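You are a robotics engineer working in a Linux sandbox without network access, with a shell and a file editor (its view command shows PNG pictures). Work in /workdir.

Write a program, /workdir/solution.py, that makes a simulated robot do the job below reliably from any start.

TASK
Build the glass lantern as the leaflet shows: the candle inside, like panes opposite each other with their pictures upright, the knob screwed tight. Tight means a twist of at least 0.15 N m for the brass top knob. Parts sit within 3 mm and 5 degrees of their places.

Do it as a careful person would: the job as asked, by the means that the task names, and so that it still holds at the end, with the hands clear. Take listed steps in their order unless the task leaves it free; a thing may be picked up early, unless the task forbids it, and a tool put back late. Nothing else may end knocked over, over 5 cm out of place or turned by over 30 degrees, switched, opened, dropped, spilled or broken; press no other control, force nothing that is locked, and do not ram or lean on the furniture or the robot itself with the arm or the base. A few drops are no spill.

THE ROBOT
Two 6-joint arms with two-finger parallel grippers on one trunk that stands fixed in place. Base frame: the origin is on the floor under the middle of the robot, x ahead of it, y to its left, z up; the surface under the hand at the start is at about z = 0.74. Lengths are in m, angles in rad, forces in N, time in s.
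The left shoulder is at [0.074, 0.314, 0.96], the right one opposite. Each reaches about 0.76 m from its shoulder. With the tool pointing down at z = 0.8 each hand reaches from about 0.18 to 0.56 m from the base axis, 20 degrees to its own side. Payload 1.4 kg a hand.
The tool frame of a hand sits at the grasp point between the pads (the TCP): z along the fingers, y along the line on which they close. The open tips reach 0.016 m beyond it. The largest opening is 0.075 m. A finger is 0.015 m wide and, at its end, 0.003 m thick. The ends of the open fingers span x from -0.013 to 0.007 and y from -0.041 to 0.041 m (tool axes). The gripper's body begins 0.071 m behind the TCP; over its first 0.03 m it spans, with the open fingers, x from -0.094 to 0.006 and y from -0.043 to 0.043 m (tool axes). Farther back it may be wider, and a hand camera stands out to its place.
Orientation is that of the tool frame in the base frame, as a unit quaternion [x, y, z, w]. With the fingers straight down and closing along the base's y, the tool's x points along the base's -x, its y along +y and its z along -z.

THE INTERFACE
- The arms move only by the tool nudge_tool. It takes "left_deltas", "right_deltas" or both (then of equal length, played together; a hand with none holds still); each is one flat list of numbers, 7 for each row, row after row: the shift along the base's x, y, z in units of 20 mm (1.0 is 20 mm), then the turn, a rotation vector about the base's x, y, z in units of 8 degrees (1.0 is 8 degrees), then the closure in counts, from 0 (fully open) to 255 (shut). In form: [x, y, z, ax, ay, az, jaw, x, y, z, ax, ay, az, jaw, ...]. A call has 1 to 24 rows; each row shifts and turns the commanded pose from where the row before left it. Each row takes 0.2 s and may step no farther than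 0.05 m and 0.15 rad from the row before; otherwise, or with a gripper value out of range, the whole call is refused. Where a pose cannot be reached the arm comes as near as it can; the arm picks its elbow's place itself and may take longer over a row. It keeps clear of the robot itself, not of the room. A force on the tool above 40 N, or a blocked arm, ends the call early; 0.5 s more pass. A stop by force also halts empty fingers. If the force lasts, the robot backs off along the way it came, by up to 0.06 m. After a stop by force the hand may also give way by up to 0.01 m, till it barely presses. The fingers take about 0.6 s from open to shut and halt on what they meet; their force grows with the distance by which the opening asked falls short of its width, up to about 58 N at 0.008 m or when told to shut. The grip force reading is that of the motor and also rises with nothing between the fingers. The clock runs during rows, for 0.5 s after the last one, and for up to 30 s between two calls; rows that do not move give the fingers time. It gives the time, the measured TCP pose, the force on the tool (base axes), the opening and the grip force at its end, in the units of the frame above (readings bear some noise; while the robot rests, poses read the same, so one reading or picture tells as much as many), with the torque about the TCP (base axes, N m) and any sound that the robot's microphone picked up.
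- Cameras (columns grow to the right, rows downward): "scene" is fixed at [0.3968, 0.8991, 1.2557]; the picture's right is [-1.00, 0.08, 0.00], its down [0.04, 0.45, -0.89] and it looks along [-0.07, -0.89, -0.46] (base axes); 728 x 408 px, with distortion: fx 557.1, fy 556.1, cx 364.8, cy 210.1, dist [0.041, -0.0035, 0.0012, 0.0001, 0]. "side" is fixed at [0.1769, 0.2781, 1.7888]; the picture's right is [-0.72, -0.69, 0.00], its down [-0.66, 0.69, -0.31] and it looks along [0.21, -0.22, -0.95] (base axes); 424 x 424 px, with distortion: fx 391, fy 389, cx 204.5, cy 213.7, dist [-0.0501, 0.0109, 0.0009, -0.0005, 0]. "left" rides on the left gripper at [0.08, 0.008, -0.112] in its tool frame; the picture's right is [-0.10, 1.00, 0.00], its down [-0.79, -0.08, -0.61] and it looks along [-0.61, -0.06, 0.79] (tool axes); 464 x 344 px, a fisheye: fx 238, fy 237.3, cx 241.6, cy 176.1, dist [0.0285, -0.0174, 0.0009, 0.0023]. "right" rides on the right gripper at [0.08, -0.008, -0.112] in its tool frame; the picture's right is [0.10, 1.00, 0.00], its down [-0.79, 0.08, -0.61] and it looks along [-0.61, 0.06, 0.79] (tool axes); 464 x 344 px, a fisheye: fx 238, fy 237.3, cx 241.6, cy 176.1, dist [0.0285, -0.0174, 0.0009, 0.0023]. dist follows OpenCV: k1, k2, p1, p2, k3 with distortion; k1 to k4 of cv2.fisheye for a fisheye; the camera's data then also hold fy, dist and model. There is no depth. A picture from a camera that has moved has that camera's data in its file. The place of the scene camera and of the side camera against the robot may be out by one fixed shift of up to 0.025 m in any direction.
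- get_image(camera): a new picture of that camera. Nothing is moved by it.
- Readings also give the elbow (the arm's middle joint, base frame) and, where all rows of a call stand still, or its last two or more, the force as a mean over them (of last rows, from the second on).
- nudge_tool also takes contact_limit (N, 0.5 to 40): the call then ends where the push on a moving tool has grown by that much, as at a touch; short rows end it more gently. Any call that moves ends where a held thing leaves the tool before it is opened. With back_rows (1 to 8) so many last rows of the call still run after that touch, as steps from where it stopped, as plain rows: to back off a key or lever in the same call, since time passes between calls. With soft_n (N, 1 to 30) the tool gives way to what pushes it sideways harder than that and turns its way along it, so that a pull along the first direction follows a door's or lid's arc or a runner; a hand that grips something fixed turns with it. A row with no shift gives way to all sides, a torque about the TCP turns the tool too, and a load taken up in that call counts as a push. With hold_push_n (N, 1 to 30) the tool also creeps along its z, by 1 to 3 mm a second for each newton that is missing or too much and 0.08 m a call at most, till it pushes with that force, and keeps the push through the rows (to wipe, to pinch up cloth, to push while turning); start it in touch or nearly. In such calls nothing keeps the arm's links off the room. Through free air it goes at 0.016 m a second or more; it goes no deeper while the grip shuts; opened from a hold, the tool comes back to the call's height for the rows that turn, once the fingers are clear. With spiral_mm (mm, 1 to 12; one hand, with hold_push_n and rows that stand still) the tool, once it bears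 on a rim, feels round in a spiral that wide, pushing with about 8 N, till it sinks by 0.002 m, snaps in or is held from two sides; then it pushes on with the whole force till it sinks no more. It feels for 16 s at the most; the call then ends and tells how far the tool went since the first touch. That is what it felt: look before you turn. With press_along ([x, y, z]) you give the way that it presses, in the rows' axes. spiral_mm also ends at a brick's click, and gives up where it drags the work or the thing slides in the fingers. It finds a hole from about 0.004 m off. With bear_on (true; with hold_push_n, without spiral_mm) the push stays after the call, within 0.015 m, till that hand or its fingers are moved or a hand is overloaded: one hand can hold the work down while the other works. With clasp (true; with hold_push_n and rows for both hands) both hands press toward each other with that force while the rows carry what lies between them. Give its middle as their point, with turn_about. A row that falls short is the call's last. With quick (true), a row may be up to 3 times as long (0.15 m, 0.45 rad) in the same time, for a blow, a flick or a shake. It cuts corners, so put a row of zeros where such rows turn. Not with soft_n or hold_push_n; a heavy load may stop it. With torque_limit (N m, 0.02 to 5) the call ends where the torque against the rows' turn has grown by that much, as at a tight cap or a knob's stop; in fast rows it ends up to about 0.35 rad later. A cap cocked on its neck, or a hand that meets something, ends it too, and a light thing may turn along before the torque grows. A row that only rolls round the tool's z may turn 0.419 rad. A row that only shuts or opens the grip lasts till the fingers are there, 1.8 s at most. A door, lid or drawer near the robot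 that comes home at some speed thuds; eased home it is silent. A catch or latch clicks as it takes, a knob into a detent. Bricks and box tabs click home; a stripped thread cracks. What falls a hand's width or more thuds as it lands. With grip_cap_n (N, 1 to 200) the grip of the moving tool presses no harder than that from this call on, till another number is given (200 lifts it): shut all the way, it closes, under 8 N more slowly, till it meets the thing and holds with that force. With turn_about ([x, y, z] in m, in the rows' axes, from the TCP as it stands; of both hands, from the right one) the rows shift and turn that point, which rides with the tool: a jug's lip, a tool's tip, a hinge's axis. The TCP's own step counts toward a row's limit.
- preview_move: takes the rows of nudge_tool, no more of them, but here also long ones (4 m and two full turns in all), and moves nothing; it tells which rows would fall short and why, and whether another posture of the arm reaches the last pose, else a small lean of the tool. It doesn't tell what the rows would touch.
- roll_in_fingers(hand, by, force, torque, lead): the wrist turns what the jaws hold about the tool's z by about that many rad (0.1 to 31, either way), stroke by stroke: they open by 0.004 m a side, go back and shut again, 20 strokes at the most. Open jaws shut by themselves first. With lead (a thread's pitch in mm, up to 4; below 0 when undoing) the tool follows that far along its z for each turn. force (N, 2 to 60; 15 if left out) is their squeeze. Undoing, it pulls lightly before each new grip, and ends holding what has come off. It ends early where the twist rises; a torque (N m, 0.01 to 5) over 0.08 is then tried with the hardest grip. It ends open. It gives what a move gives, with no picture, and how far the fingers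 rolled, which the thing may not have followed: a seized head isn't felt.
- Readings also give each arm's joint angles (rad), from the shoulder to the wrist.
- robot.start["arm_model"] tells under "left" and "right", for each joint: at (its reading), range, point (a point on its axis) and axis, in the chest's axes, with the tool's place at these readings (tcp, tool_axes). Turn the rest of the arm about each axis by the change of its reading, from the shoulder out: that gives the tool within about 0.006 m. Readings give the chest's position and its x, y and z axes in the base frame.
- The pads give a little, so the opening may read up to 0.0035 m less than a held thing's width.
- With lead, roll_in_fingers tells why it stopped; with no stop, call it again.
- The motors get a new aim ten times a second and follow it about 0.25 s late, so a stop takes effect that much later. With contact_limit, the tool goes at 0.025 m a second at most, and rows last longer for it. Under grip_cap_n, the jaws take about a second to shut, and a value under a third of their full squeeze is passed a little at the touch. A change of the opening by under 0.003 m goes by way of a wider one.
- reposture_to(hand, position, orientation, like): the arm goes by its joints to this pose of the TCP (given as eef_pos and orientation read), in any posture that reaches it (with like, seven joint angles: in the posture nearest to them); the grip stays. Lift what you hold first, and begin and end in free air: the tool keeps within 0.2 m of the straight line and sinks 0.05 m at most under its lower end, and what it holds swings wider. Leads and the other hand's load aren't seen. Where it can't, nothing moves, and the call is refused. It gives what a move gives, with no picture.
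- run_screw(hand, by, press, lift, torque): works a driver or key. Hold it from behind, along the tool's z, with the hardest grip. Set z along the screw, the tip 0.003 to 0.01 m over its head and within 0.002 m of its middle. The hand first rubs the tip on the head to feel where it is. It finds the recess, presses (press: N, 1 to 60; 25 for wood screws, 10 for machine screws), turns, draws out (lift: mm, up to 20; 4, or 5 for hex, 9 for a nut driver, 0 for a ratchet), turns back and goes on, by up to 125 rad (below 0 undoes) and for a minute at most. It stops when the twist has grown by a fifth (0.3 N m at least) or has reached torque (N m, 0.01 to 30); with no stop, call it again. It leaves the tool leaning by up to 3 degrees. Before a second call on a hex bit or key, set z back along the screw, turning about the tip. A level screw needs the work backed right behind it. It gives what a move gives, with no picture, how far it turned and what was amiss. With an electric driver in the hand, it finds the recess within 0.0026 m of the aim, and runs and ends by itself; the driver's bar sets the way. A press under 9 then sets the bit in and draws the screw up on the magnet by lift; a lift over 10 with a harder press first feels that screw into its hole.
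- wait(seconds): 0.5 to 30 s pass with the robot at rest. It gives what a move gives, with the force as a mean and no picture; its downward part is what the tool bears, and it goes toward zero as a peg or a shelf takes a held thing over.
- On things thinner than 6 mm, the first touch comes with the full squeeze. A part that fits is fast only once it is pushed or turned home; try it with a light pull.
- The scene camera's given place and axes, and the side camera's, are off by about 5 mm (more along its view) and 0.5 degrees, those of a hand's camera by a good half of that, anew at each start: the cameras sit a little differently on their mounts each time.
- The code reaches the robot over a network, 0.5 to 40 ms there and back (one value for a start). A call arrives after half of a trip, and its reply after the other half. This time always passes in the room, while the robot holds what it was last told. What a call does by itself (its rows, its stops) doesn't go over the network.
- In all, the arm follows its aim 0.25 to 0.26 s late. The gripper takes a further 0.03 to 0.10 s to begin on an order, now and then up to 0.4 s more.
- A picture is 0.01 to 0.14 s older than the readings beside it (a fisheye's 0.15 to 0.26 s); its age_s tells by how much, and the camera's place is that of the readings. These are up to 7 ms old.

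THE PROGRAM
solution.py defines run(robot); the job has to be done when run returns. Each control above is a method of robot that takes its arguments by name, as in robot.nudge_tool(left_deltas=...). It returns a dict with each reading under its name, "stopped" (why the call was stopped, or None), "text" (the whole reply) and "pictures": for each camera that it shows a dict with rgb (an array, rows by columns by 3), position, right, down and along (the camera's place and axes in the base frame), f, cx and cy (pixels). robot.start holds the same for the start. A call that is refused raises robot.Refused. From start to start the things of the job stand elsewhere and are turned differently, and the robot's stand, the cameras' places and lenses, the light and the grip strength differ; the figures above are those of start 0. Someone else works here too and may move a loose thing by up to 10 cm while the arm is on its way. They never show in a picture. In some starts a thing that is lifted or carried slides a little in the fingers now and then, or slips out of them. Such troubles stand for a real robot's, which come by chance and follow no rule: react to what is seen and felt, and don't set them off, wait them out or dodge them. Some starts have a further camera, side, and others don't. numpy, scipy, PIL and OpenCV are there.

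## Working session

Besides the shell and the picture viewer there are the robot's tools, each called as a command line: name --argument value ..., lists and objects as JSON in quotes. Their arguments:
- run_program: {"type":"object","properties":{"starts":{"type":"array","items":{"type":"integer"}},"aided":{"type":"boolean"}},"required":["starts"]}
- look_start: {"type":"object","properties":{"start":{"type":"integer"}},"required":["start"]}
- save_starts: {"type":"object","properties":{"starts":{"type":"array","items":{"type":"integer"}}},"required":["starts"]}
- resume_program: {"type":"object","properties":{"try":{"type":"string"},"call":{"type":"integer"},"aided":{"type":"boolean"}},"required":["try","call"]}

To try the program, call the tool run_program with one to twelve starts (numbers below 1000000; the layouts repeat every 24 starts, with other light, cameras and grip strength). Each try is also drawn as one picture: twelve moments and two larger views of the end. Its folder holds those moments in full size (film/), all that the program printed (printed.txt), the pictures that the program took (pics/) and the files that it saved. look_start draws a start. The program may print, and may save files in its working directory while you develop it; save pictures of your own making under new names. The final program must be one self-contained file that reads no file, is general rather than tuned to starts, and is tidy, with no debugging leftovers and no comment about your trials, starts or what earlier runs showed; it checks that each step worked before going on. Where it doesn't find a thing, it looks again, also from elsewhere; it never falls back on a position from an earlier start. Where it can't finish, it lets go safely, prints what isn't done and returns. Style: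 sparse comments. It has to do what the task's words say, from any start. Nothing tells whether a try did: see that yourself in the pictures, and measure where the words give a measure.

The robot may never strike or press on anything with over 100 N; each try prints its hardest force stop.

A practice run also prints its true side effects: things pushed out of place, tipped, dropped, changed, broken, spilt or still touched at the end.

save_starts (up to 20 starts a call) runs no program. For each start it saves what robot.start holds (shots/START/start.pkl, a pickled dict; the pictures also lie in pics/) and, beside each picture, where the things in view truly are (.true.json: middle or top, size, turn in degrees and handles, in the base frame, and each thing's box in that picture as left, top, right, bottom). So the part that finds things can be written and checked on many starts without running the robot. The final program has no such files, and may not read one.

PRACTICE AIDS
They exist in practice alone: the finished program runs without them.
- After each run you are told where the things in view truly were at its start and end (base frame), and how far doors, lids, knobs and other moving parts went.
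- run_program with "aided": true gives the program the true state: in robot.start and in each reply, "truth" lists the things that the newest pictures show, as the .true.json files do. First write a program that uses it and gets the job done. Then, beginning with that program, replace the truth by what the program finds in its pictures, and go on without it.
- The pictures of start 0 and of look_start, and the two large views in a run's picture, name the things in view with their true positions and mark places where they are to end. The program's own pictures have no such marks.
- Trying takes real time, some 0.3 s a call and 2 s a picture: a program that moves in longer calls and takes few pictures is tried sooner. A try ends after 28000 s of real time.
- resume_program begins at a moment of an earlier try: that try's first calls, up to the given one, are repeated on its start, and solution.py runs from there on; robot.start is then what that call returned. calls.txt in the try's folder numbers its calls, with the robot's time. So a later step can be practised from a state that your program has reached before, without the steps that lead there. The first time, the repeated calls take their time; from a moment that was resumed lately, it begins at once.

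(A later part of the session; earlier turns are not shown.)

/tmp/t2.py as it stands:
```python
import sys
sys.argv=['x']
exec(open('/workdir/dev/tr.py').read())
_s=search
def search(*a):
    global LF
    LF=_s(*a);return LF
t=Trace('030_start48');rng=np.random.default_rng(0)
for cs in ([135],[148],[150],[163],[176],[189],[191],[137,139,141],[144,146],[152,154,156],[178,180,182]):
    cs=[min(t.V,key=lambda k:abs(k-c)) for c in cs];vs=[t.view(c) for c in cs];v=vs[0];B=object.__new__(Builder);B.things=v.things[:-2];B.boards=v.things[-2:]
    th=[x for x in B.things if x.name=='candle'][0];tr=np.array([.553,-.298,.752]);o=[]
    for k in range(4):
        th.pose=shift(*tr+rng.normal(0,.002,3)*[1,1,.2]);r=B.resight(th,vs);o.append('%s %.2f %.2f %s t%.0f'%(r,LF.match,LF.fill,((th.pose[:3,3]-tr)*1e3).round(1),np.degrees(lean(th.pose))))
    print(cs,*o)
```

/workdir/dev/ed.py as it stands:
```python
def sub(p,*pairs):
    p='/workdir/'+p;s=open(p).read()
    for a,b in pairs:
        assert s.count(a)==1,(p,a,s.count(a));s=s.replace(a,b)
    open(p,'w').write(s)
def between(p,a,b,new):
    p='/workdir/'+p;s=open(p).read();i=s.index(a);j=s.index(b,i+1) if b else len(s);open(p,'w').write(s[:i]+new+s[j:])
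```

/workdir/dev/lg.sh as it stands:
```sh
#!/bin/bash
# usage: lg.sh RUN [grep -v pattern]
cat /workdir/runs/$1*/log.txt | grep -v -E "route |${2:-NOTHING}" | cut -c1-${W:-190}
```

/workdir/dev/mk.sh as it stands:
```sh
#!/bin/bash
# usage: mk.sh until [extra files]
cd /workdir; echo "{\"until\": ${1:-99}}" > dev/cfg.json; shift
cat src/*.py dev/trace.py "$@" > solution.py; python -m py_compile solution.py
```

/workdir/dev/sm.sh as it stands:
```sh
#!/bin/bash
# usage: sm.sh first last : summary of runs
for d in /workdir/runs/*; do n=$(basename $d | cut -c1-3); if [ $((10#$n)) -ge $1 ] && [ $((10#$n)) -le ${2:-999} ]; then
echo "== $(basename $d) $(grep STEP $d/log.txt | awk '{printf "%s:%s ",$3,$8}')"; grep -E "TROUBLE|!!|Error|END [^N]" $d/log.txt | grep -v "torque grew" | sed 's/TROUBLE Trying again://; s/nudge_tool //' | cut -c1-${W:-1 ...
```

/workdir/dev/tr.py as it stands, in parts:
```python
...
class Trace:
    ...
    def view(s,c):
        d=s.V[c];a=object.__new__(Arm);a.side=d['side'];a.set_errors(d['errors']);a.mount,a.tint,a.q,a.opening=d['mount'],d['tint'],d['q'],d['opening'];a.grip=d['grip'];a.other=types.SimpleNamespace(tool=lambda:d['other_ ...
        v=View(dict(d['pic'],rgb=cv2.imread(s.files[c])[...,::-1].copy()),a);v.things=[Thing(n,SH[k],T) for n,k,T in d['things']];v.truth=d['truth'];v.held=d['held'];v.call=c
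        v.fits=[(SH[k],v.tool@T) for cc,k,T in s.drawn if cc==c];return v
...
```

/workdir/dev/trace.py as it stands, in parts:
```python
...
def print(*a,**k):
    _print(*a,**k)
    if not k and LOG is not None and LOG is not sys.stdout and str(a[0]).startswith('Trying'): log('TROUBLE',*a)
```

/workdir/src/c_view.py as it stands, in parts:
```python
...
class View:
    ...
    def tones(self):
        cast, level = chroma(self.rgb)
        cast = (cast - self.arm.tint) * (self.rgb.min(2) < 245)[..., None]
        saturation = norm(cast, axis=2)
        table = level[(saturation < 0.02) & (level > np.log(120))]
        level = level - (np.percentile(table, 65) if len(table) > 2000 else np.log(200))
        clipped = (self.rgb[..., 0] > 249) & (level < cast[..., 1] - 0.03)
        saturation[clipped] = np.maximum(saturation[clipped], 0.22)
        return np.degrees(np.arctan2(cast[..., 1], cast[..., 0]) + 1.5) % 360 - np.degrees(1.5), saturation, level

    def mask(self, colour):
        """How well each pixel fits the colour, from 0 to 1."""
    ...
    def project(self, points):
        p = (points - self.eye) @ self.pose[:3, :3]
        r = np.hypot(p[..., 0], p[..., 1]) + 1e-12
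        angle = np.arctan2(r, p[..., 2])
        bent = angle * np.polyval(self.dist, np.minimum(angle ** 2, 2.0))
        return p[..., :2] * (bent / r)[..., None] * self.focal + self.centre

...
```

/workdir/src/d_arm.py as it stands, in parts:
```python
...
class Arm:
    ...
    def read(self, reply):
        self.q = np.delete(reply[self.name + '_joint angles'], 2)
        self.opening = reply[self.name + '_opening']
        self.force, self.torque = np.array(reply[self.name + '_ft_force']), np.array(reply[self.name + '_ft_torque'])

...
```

View /workdir/v/out.png

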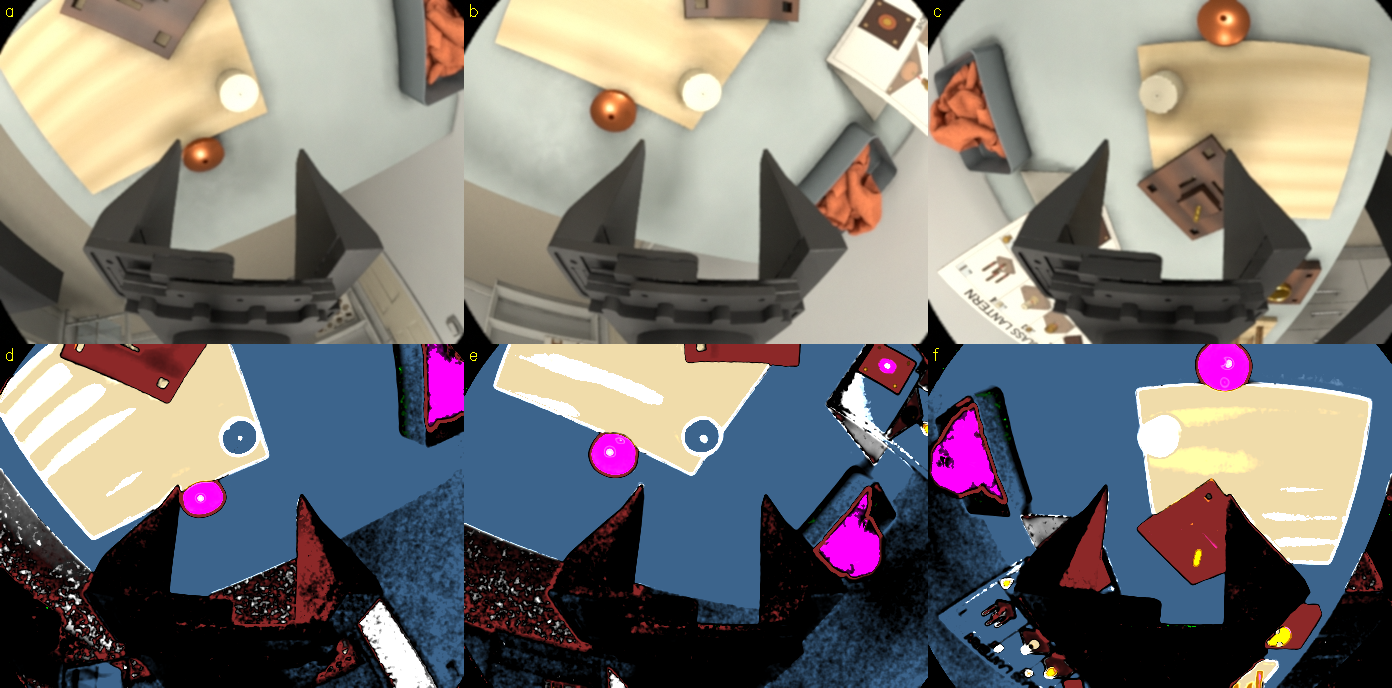

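```bash
cd /workdir && python - <<'E'
exec(open('dev/ed.py').read())
sub('src/c_view.py',("""        cast = (cast - self.arm.tint) * (self.rgb.min(2) < 245)[..., None]
""","""        white = self.rgb.min(2) > 244
        cast = (cast - self.arm.tint) * ~white[..., None]
"""),("""        saturation[clipped] = np.maximum(saturation[clipped], 0.22)
""","""        saturation[clipped] = np.maximum(saturation[clipped], 0.22)
        white &= level > 0.08  # overexposed wax
        cast[white], saturation[white] = (0.04, 0.07), 0.08
"""))
E
OMP_NUM_THREADS=1 python /tmp/t2.py | tail -1; dev/mk.sh 99; OMP_NUM_THREADS=1 python dev/fake.py 29 | cut -c1-200
```

```text
[178, 180, 182] True 0.61 0.44 [-2.3 -0.8  0.1] t1 True 0.61 0.44 [-2.3 -0.9  0.1] t1 True 0.61 0.44 [-2.3 -0.9  0.1] t1 True 0.61 0.44 [-2.3 -0.8  0.2] t1
29 plin:l0/0.5 ->0.37,0.07 cup:l-40/1.3 cand:l40/1.3 post:l0/0.5 post:l0/0.5 post:l0/0.6 post:l-20/0.9 pane:l-20/1.0 pane:l-20/0.9 pane:l-10/0.8 pane:l-10L7/1.3 roof:r-20/0.9 cowl:r-20/0.9 knob:r0/0.5
```

```bash
cd /workdir && cat > /tmp/t3.py <<'E'
import sys
sys.argv=['x']
exec(open('/workdir/dev/tr.py').read())
t=Trace('030_start48');ims=[]
for c in (178,180,182):
    v=t.view(c);P=np.array([[.551,-.291,.788],[.6,-.4,.74],[.4,-.42,.74],[.5,-.25,.752]]);u,w=v.project(P).astype(int).T;u=u.clip(0,463);w=w.clip(0,343)
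    print(v.rgb[w,u].tolist(),[x[w,u] for x in v.tones],v.arm.tint)
E
OMP_NUM_THREADS=1 python /tmp/t3.py
```

```text
[[255, 255, 239], [183, 189, 176], [59, 59, 55], [230, 200, 149]] [array([  0.43, 157.94, -14.47,  53.78]), array([0.02, 0.  , 0.02, 0.26]), array([ 0.22, -0.06, -1.1 , -0.01], dtype=float32)] [-0.02  0.06]
[[255, 255, 240], [182, 186, 174], [214, 219, 206], [255, 223, 168]] [array([-12.04, -20.22, 272.12,  53.81]), array([0.02, 0.  , 0.  , 0.25]), array([ 0.18, -0.12,  0.03,  0.05], dtype=float32)] [-0.02  0.06]
[[214, 200, 168], [204, 209, 195], [184, 188, 177], [182, 157, 111]] [array([ 50.04,  88.94, -46.78,  57.6 ]), array([0.13, 0.  , 0.  , 0.3 ]), array([-0.04, -0.  , -0.09, -0.27], dtype=float32)] [-0.02  0.06]
```

```bash
cd /workdir && sed -i 's/white = self.rgb.min(2) > 244/white = (self.rgb > [249, 249, 220]).all(2)/' src/c_view.py && OMP_NUM_THREADS=1 python /tmp/t2.py | tail -1; dev/mk.sh 99
```

```text
[178, 180, 182] True 0.61 0.92 [-2.3 -0.9  0.1] t1 True 0.61 0.92 [-2.3 -0.9  0.1] t1 True 0.61 0.92 [-2.3 -0.9  0.2] t1 True 0.61 0.92 [-2.3 -0.9  0.1] t1
```

run_program --starts '[52,53,54,55]' --aided true

```text
start 52: the program ran to its end; ended at 1265 s after 856 calls; force stops 0; side effects: none; picture: runs/031_start52/film.png
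truly, at the start (base frame, m): lantern plinth middle [0.438, 0.148, 0.753], turned 141.0 degrees; grooved post middle [0.3, 0.36, 0.818], turned -88.0 degrees; grooved post middle [0.364, 0.362, 0.818], turned -88.0 degrees; grooved post middle [0.428, 0.365, 0.818], turned -88.0 degrees; grooved post middle [0.492, 0.367, 0.818], turned -88.0 degrees; sand dollar pane middle [0.363, 0.483, 0.805], turned -88.0 degrees; starfish pane middle [0.299, 0.48, 0.805], turned -88.0 degrees; starfish pane middle [0.427, 0.485, 0.805], turned -88.0 degrees; sand dollar pane middle [0.491, 0.487, 0.805], turned -88.0 degrees; brass candle cup middle [0.266, 0.127, 0.752], turned -178.0 degrees; stub candle middle [0.318, -0.088, 0.77], turned -151.0 degrees; lantern roof middle [0.478, -0.055, 0.781], turned -144.0 degrees; copper cowl middle [0.407, -0.269, 0.76], turned 87.0 degrees; brass top knob middle [0.376, -0.201, 0.766], turned -43.0 degrees; pane board middle [0.393, 0.443, 0.749], turned -88.0 degrees; roof board middle [0.398, -0.18, 0.746], turned -90.0 degrees
truly, at the end (base frame, m): lantern plinth middle [0.31, 0.134, 0.753], turned -180.0 degrees; grooved post middle [0.259, 0.184, 0.826], turned -90.0 degrees; grooved post middle [0.26, 0.077, 0.827], turned -180.0 degrees; grooved post middle [0.36, 0.077, 0.827], turned -180.0 degrees; grooved post middle [0.359, 0.184, 0.826], turned -90.0 degrees; sand dollar pane middle [0.31, 0.077, 0.825], turned -180.0 degrees; starfish pane middle [0.359, 0.134, 0.825], turned 90.0 degrees; starfish pane middle [0.259, 0.134, 0.825], turned 91.0 degrees; sand dollar pane middle [0.308, 0.184, 0.825], turned -180.0 degrees; brass candle cup middle [0.309, 0.134, 0.766], turned -163.0 degrees; stub candle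 middle [0.309, 0.134, 0.776], turned 163.0 degrees; lantern roof middle [0.477, -0.055, 0.781], turned -143.0 degrees; copper cowl middle [0.407, -0.269, 0.76], turned 87.0 degrees; brass top knob middle [0.381, -0.13, 0.766], turned -43.0 degrees; pane board middle [0.393, 0.443, 0.749], turned -88.0 degrees; roof board middle [0.398, -0.18, 0.746], turned -90.0 degrees
Trying again: the post has moved.
Trying again: there is no way to carry the post.
Trying again: there is no way to carry the post.
Trying again: there is no way to carry the post.
Trying again: the post has moved.
Trying again: the post cannot be found.
Trying again: the post cannot be found.
Trying again: the post cannot be found.
FAILED 11 the post and all steps after it, as the post cannot be found

start 53: the program ran to its end; ended at 392 s after 189 calls; force stops 0; side effects: none; picture: runs/031_start53/film.png
truly, at the start (base frame, m): lantern plinth middle [0.422, 0.068, 0.753], turned -126.0 degrees; grooved post middle [0.402, 0.34, 0.818], turned -90.0 degrees; grooved post middle [0.466, 0.34, 0.818], turned -90.0 degrees; grooved post middle [0.53, 0.34, 0.818], turned -90.0 degrees; grooved post middle [0.594, 0.34, 0.818], turned -90.0 degrees; sand dollar pane middle [0.469, 0.46, 0.805], turned -90.0 degrees; starfish pane middle [0.405, 0.46, 0.805], turned -90.0 degrees; starfish pane middle [0.533, 0.46, 0.805], turned -90.0 degrees; sand dollar pane middle [0.597, 0.46, 0.805], turned -90.0 degrees; brass candle cup middle [0.643, 0.046, 0.752], turned 13.0 degrees; stub candle middle [0.578, -0.017, 0.76], turned 6.0 degrees; lantern roof middle [0.546, -0.175, 0.781], turned 91.0 degrees; copper cowl middle [0.385, -0.271, 0.76], turned 45.0 degrees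; brass top knob middle [0.458, -0.321, 0.754], turned -80.0 degrees; pane board middle [0.498, 0.42, 0.749], turned -90.0 degrees; roof board middle [0.498, -0.18, 0.746], turned -90.0 degrees
truly, at the end (base frame, m): lantern plinth middle [0.371, 0.075, 0.753], turned -90.0 degrees; grooved post middle [0.402, 0.34, 0.818], turned -90.0 degrees; grooved post middle [0.466, 0.34, 0.818], turned -90.0 degrees; grooved post middle [0.53, 0.34, 0.818], turned -90.0 degrees; grooved post middle [0.594, 0.34, 0.818], turned -90.0 degrees; sand dollar pane middle [0.469, 0.46, 0.805], turned -90.0 degrees; starfish pane middle [0.405, 0.46, 0.805], turned -90.0 degrees; starfish pane middle [0.533, 0.46, 0.805], turned -90.0 degrees; sand dollar pane middle [0.597, 0.46, 0.805], turned -90.0 degrees; brass candle cup middle [0.371, 0.075, 0.766], turned -2.0 degrees; stub candle middle [0.578, -0.017, 0.76], turned 6.0 degrees; lantern roof middle [0.546, -0.175, 0.781], turned 91.0 degrees; copper cowl middle [0.385, -0.271, 0.76], turned 45.0 degrees; brass top knob middle [0.458, -0.321, 0.754], turned -80.0 degrees; pane board middle [0.498, 0.42, 0.749], turned -90.0 degrees
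Trying again: the candle is not where it was.
Trying again: the candle is not where it was.
Trying again: the candle is not where it was.
FAILED 3 the candle and all steps after it, as the candle is not where it was

start 54: the program ran to its end; ended at 1430 s after 882 calls; force stops 0; side effects: lantern post0 on the floor; picture: runs/031_start54/film.png
truly, at the start (base frame, m): lantern plinth middle [0.564, 0.089, 0.753], turned -39.0 degrees; grooved post middle [0.404, 0.303, 0.818], turned -85.0 degrees; grooved post middle [0.468, 0.308, 0.818], turned -85.0 degrees; grooved post middle [0.532, 0.313, 0.818], turned -85.0 degrees; grooved post middle [0.596, 0.318, 0.818], turned -85.0 degrees; sand dollar pane middle [0.462, 0.427, 0.805], turned -85.0 degrees; starfish pane middle [0.398, 0.422, 0.805], turned -85.0 degrees; starfish pane middle [0.526, 0.432, 0.805], turned -85.0 degrees; sand dollar pane middle [0.589, 0.438, 0.805], turned -85.0 degrees; brass candle cup middle [0.36, 0.078, 0.752], turned 52.0 degrees; stub candle middle [0.469, -0.083, 0.758], turned 159.0 degrees; lantern roof middle [0.434, -0.309, 0.781], turned -169.0 degrees; copper cowl middle [0.586, -0.365, 0.756], turned 31.0 degrees; brass top knob middle [0.662, -0.28, 0.754], turned -158.0 degrees; roof board middle [0.498, -0.23, 0.746], turned -90.0 degrees; pane board middle [0.494, 0.39, 0.749], turned -85.0 degrees
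truly, at the end (base frame, m): lantern plinth middle [0.356, 0.103, 0.753], turned 90.0 degrees; grooved post middle [0.372, 0.145, 0.009], turned 85.0 degrees; grooved post middle [0.332, -0.157, 0.755], turned -62.0 degrees; grooved post middle [0.452, -0.004, 0.749], turned 65.0 degrees; grooved post middle [0.588, -0.088, 0.757], turned 54.0 degrees; sand dollar pane middle [0.381, -0.064, 0.75], turned -127.0 degrees; starfish pane middle [0.421, -0.058, 0.749], turned -120.0 degrees; starfish pane middle [0.19, 0.102, 0.047], turned 113.0 degrees; sand dollar pane middle [0.332, 0.023, 0.766], turned 178.0 degrees; brass candle cup middle [0.355, 0.102, 0.766], turned 66.0 degrees; stub candle middle [0.356, 0.1, 0.776], turned 81.0 degrees; lantern roof middle [0.501, -0.217, 0.778], turned 86.0 degrees; copper cowl middle [0.502, -0.226, 0.764], turned -74.0 degrees; brass top knob middle [0.662, -0.28, 0.754], turned -158.0 degrees; pane board middle [0.487, 0.389, 0.749], turned -85.0 degrees; roof board middle [0.498, -0.23, 0.746], turned -90.0 degrees
truly, parts that move: brown carton back bottom flap turns from 90 (shut) to 0 (open) degrees: 0 at the start, 0 to 0 on the way, 0 at the end
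Trying again: the cowl slipped out of the fingers.
Trying again: the cowl cannot be found.
Trying again: the cowl cannot be found.
Trying again: the cowl cannot be found.
FAILED 13 the cowl and all steps after it, as the cowl cannot be found

start 55: the program ran to its end; ended at 680 s after 455 calls; force stops 0; side effects: lantern pane2 is still touched; picture: runs/031_start55/film.png
truly, at the start (base frame, m): lantern plinth middle [0.539, -0.014, 0.753], turned -84.0 degrees; grooved post middle [0.347, 0.143, 0.818], turned -92.0 degrees; grooved post middle [0.411, 0.141, 0.818], turned -92.0 degrees; grooved post middle [0.475, 0.139, 0.818], turned -92.0 degrees; grooved post middle [0.539, 0.137, 0.818], turned -92.0 degrees; sand dollar pane middle [0.418, 0.261, 0.805], turned -92.0 degrees; starfish pane middle [0.354, 0.262, 0.805], turned -92.0 degrees; starfish pane middle [0.482, 0.259, 0.805], turned -92.0 degrees; sand dollar pane middle [0.545, 0.257, 0.805], turned -92.0 degrees; brass candle cup middle [0.28, -0.202, 0.752], turned -9.0 degrees; stub candle middle [0.45, -0.462, 0.77], turned 20.0 degrees; lantern roof middle [0.511, -0.301, 0.781], turned -151.0 degrees; copper cowl middle [0.337, -0.475, 0.76], turned 0.0 degrees; brass top knob middle [0.575, -0.519, 0.754], turned 113.0 degrees; pane board middle [0.445, 0.22, 0.749], turned -92.0 degrees; roof board middle [0.461, -0.375, 0.746], turned -93.0 degrees
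truly, at the end (base frame, m): lantern plinth middle [0.353, -0.029, 0.753], turned -90.0 degrees; grooved post middle [0.403, 0.021, 0.826], turned -91.0 degrees; grooved post middle [0.303, 0.02, 0.826], turned -90.0 degrees; grooved post middle [0.304, -0.079, 0.826], turned -180.0 degrees; grooved post middle [0.459, 0.414, 0.749], turned -60.0 degrees; sand dollar pane middle [0.403, -0.028, 0.825], turned -90.0 degrees; starfish pane middle [0.352, 0.021, 0.825], turned 1.0 degrees; starfish pane middle [0.186, 0.427, 0.956], turned 46.0 degrees; sand dollar pane middle [0.547, 0.257, 0.805], turned -91.0 degrees; brass candle cup middle [0.354, -0.029, 0.766], turned 6.0 degrees; stub candle middle [0.352, -0.029, 0.776], turned 99.0 degrees; lantern roof middle [0.511, -0.301, 0.781], turned -151.0 degrees; copper cowl middle [0.337, -0.475, 0.76], turned 0.0 degrees; brass top knob middle [0.575, -0.519, 0.754], turned 113.0 degrees; roof board middle [0.461, -0.375, 0.746], turned -93.0 degrees; leaflet middle [0.76, -0.092, 0.873], turned -88.0 degrees
Trying again: the plinth keeps moving.
Trying again: the post has moved.
FAILED 9 IndexError('list index out of range')
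```

```bash
cd /workdir; N=8 W=200 dev/sm.sh 31; W=175 dev/lg.sh 031_start54 | sed -n '/STEP 12 /,/TROUBLE/p' | head -40
```

```text
== 031_start52 0:52 1:104 2:129 3:165 4:194 5:241 6:279 7:311 8:353 9:390 10:425 11:461 11:622 
577  the post has moved.
606  there is no way to carry the post.
612  there is no way to carry the post.
618  there is no way to carry the post.
718  the post has moved.
760  the post cannot be found.
767   !! None | left hand out of reach, approached as far as the arm can: row 21 (row 21: joint 4 at its end (1 is at the shoulder); short by 0.012 m and 0.07 rad) left joints allow a turn about the t
791  the post cannot be found.
== 031_start53 0:54 1:89 2:120 
125  the candle is not where it was.
146  the candle is not where it was.
166  the candle is not where it was.
189 END the candle and all steps after it, as the candle is not where it was
== 031_start54 0:56 1:110 2:137 3:171 4:208 5:268 6:304 7:351 8:389 9:424 10:465 11:505 12:536 
566   !! stopped in row 7 (right hand): the held thing left the tool; the commanded pose is now the measured one | right joints allow a turn about the tool's z of: [2.094, -1.92] stopped in row 7 (rig
567   !! wait None | 
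567  the cowl slipped out of the fingers.
568   !! stopped in row 8 (right hand): the held thing left the tool; the commanded pose is now the measured one | right joints allow a turn about the tool's z of: [2.094, -1.92] heard: thud, thud, th
654  the cowl cannot be found.
728  the cowl cannot be found.
806  the cowl cannot be found.
882 END the cowl and all steps after it, as the cowl cannot be found
== 031_start55 0:50 1:98 2:130 3:157 4:192 5:224 6:261 7:321 8:356 9:392 
60  the plinth keeps moving.
446  the post has moved.
448   !! None | left joints allow a turn about the tool's z of: [2.269, -2.094] heard: thud
IndexError: list index out of range
538 STEP 12 done; resume at call 536 clock 826 cpu 4
538  pick cowl right cost 1.21 pitch -30 lean 0
542   resight cowl True m0.81 f0.86 n89 err[-0.4 -2.1 -0.7] t17/17 0.0s
544   resight cowl True m0.73 f0.91 n88 err[0.3 -2.8 -0.4] t17/17 0.0s
551   held cowl m65 n74 g[-5.6 -0.3 19.8][0.0 -29.8 -0.0] op53.7 err[0.2 -0.8 0.2] t18/17
551  insert cowl
554   work - 74 - - 74 - off[-3.5 -3.1 30.5][0.2 2.6 -0.4] rel[-0.3 0.1 0.5] t2 m63 n80 g[-5.5 -0.3 25.5][-0.1 -32.1 0.0]
560   work - 77 - - 81 - off[-0.5 1.2 30.8][0.1 0.0 0.0] rel[-0.3 0.4 0.8] t1 m62 n80 g[-5.5 -0.3 25.5][-0.1 -32.1 0.0]
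563   work - 78 - - - - off[0.2 0.5 32.3][-0.1 -0.1 -0.0] rel[-0.0 0.6 0.3] t1 m62 n80 g[-5.5 -0.3 25.5][-0.1 -32.1 0.0]
564     slide [-0.2 0.8 16.7][0.1 0.1 0.0] aim z 19.0 F [ 0.   0.6 -1.4]
565   work - 73 - - 74 - off[-0.8 0.3 16.5][0.0 0.0 -0.0] rel[0.8 -0.0 0.5] t1 m59 n80 g[-5.5 -0.3 25.5][-0.1 -32.1 0.0]
566   !! nudge_tool stopped in row 7 (right hand): the held thing left the tool; the commanded pose is now the measured one | right joints allow a turn about the tool's z of: 
567   !! wait None | 
567 TROUBLE Trying again: the cowl slipped out of the fingers.
```

View /workdir/runs/031_start54/film.png

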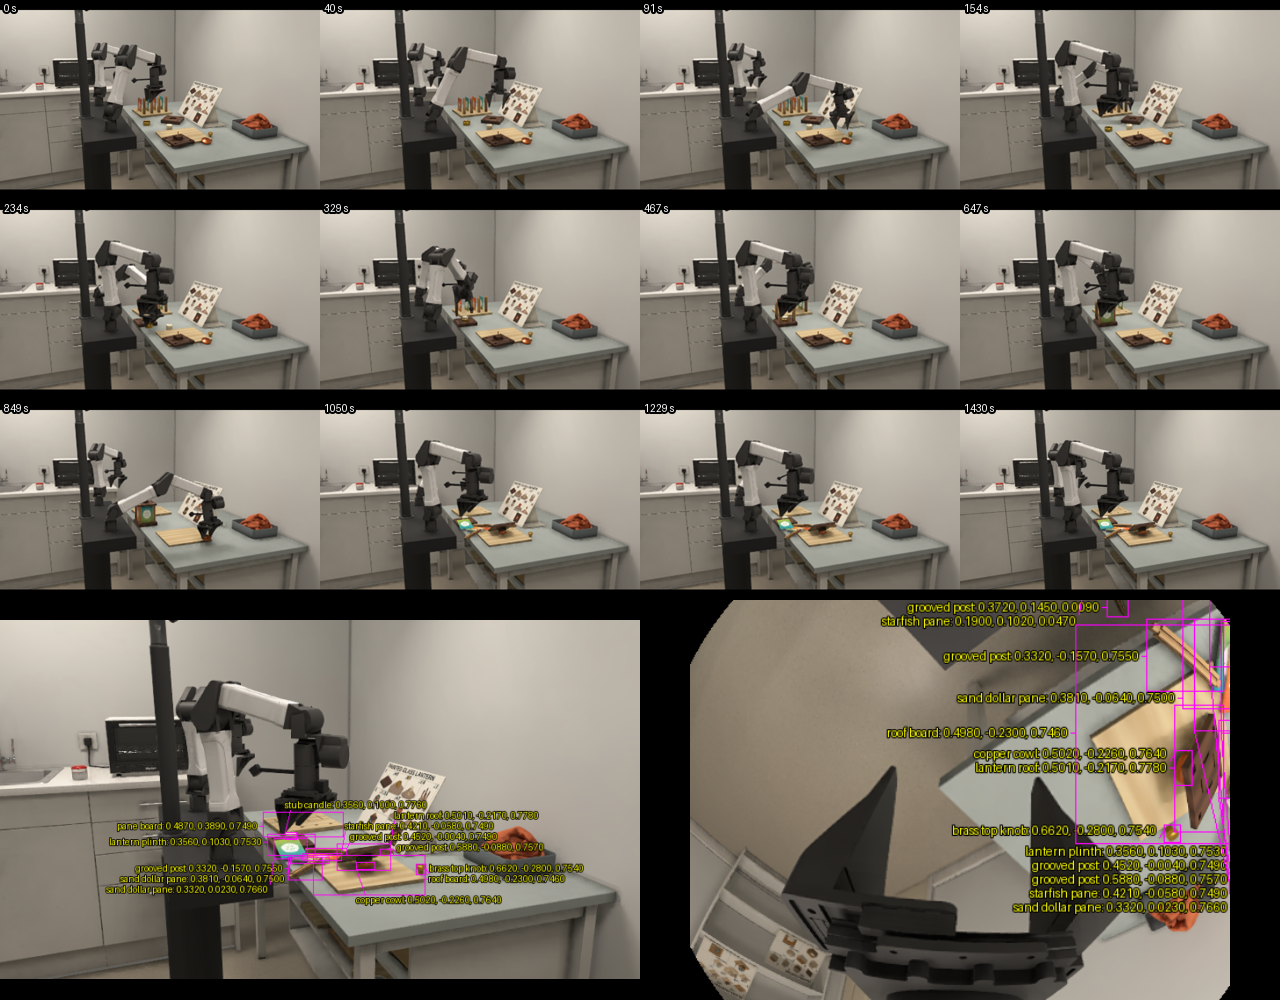

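```bash
cd /workdir; wc -l src/*.py; ls; ls dev; cat dev/mk.sh; cat dev/sm.sh; cat dev/lg.sh
```

```text
  199 src/a_geom.py
  176 src/b_shape.py
  215 src/c_view.py
  159 src/d_arm.py
   63 src/e_calib.py
  149 src/f_find.py
  266 src/g_bench.py
  177 src/h_hands.py
  233 src/i_fit.py
  182 src/j_job.py
 1819 total
__pycache__
dev
pics
runs
shots
solution.py
src
start0
v
cal0.py
cal_24.pkl
cal_25.pkl
cal_26.pkl
cal_27.pkl
cal_28.pkl
cal_29.pkl
cal_30.pkl
cal_31.pkl
cal_32.pkl
cal_33.pkl
cal_34.pkl
cal_35.pkl
cfg.json
col.pkl
col.py
e1.py
e2.py
e3.py
e4.py
ed.py
fake.py
find1.py
harness.py
k1.py
kin.py
lg.sh
lib.py
mk.sh
model.py
model2.py
mont.py
mv.py
pfit.py
s1.pkl
s2.pkl
sight.py
sm.sh
states
sv_24
sv_25
sv_26
sv_27
sv_28
sv_29
sv_30
sv_31
sv_32
sv_33
sv_34
sv_35
tr.py
trace.py
vis0.py
x1.py
x2.py
x3.py
xbase.py
#!/bin/bash
# usage: mk.sh until [extra files]
cd /workdir; echo "{\"until\": ${1:-99}}" > dev/cfg.json; shift
cat src/*.py dev/trace.py "$@" > solution.py; python -m py_compile solution.py
#!/bin/bash
# usage: sm.sh first last : summary of runs
for d in /workdir/runs/*; do n=$(basename $d | cut -c1-3); if [ $((10#$n)) -ge $1 ] && [ $((10#$n)) -le ${2:-999} ]; then
echo "== $(basename $d) $(grep STEP $d/log.txt | awk '{printf "%s:%s ",$3,$8}')"; grep -E "TROUBLE|!!|Error|END [^N]" $d/log.txt | grep -v "torque grew" | sed 's/TROUBLE Trying again://; s/nudge_tool //' | cut -c1-${W:-130} | head -${N:-14}; fi; done
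#!/bin/bash
# usage: lg.sh RUN [grep -v pattern]
cat /workdir/runs/$1*/log.txt | grep -v -E "route |${2:-NOTHING}" | cut -c1-${W:-190}
```

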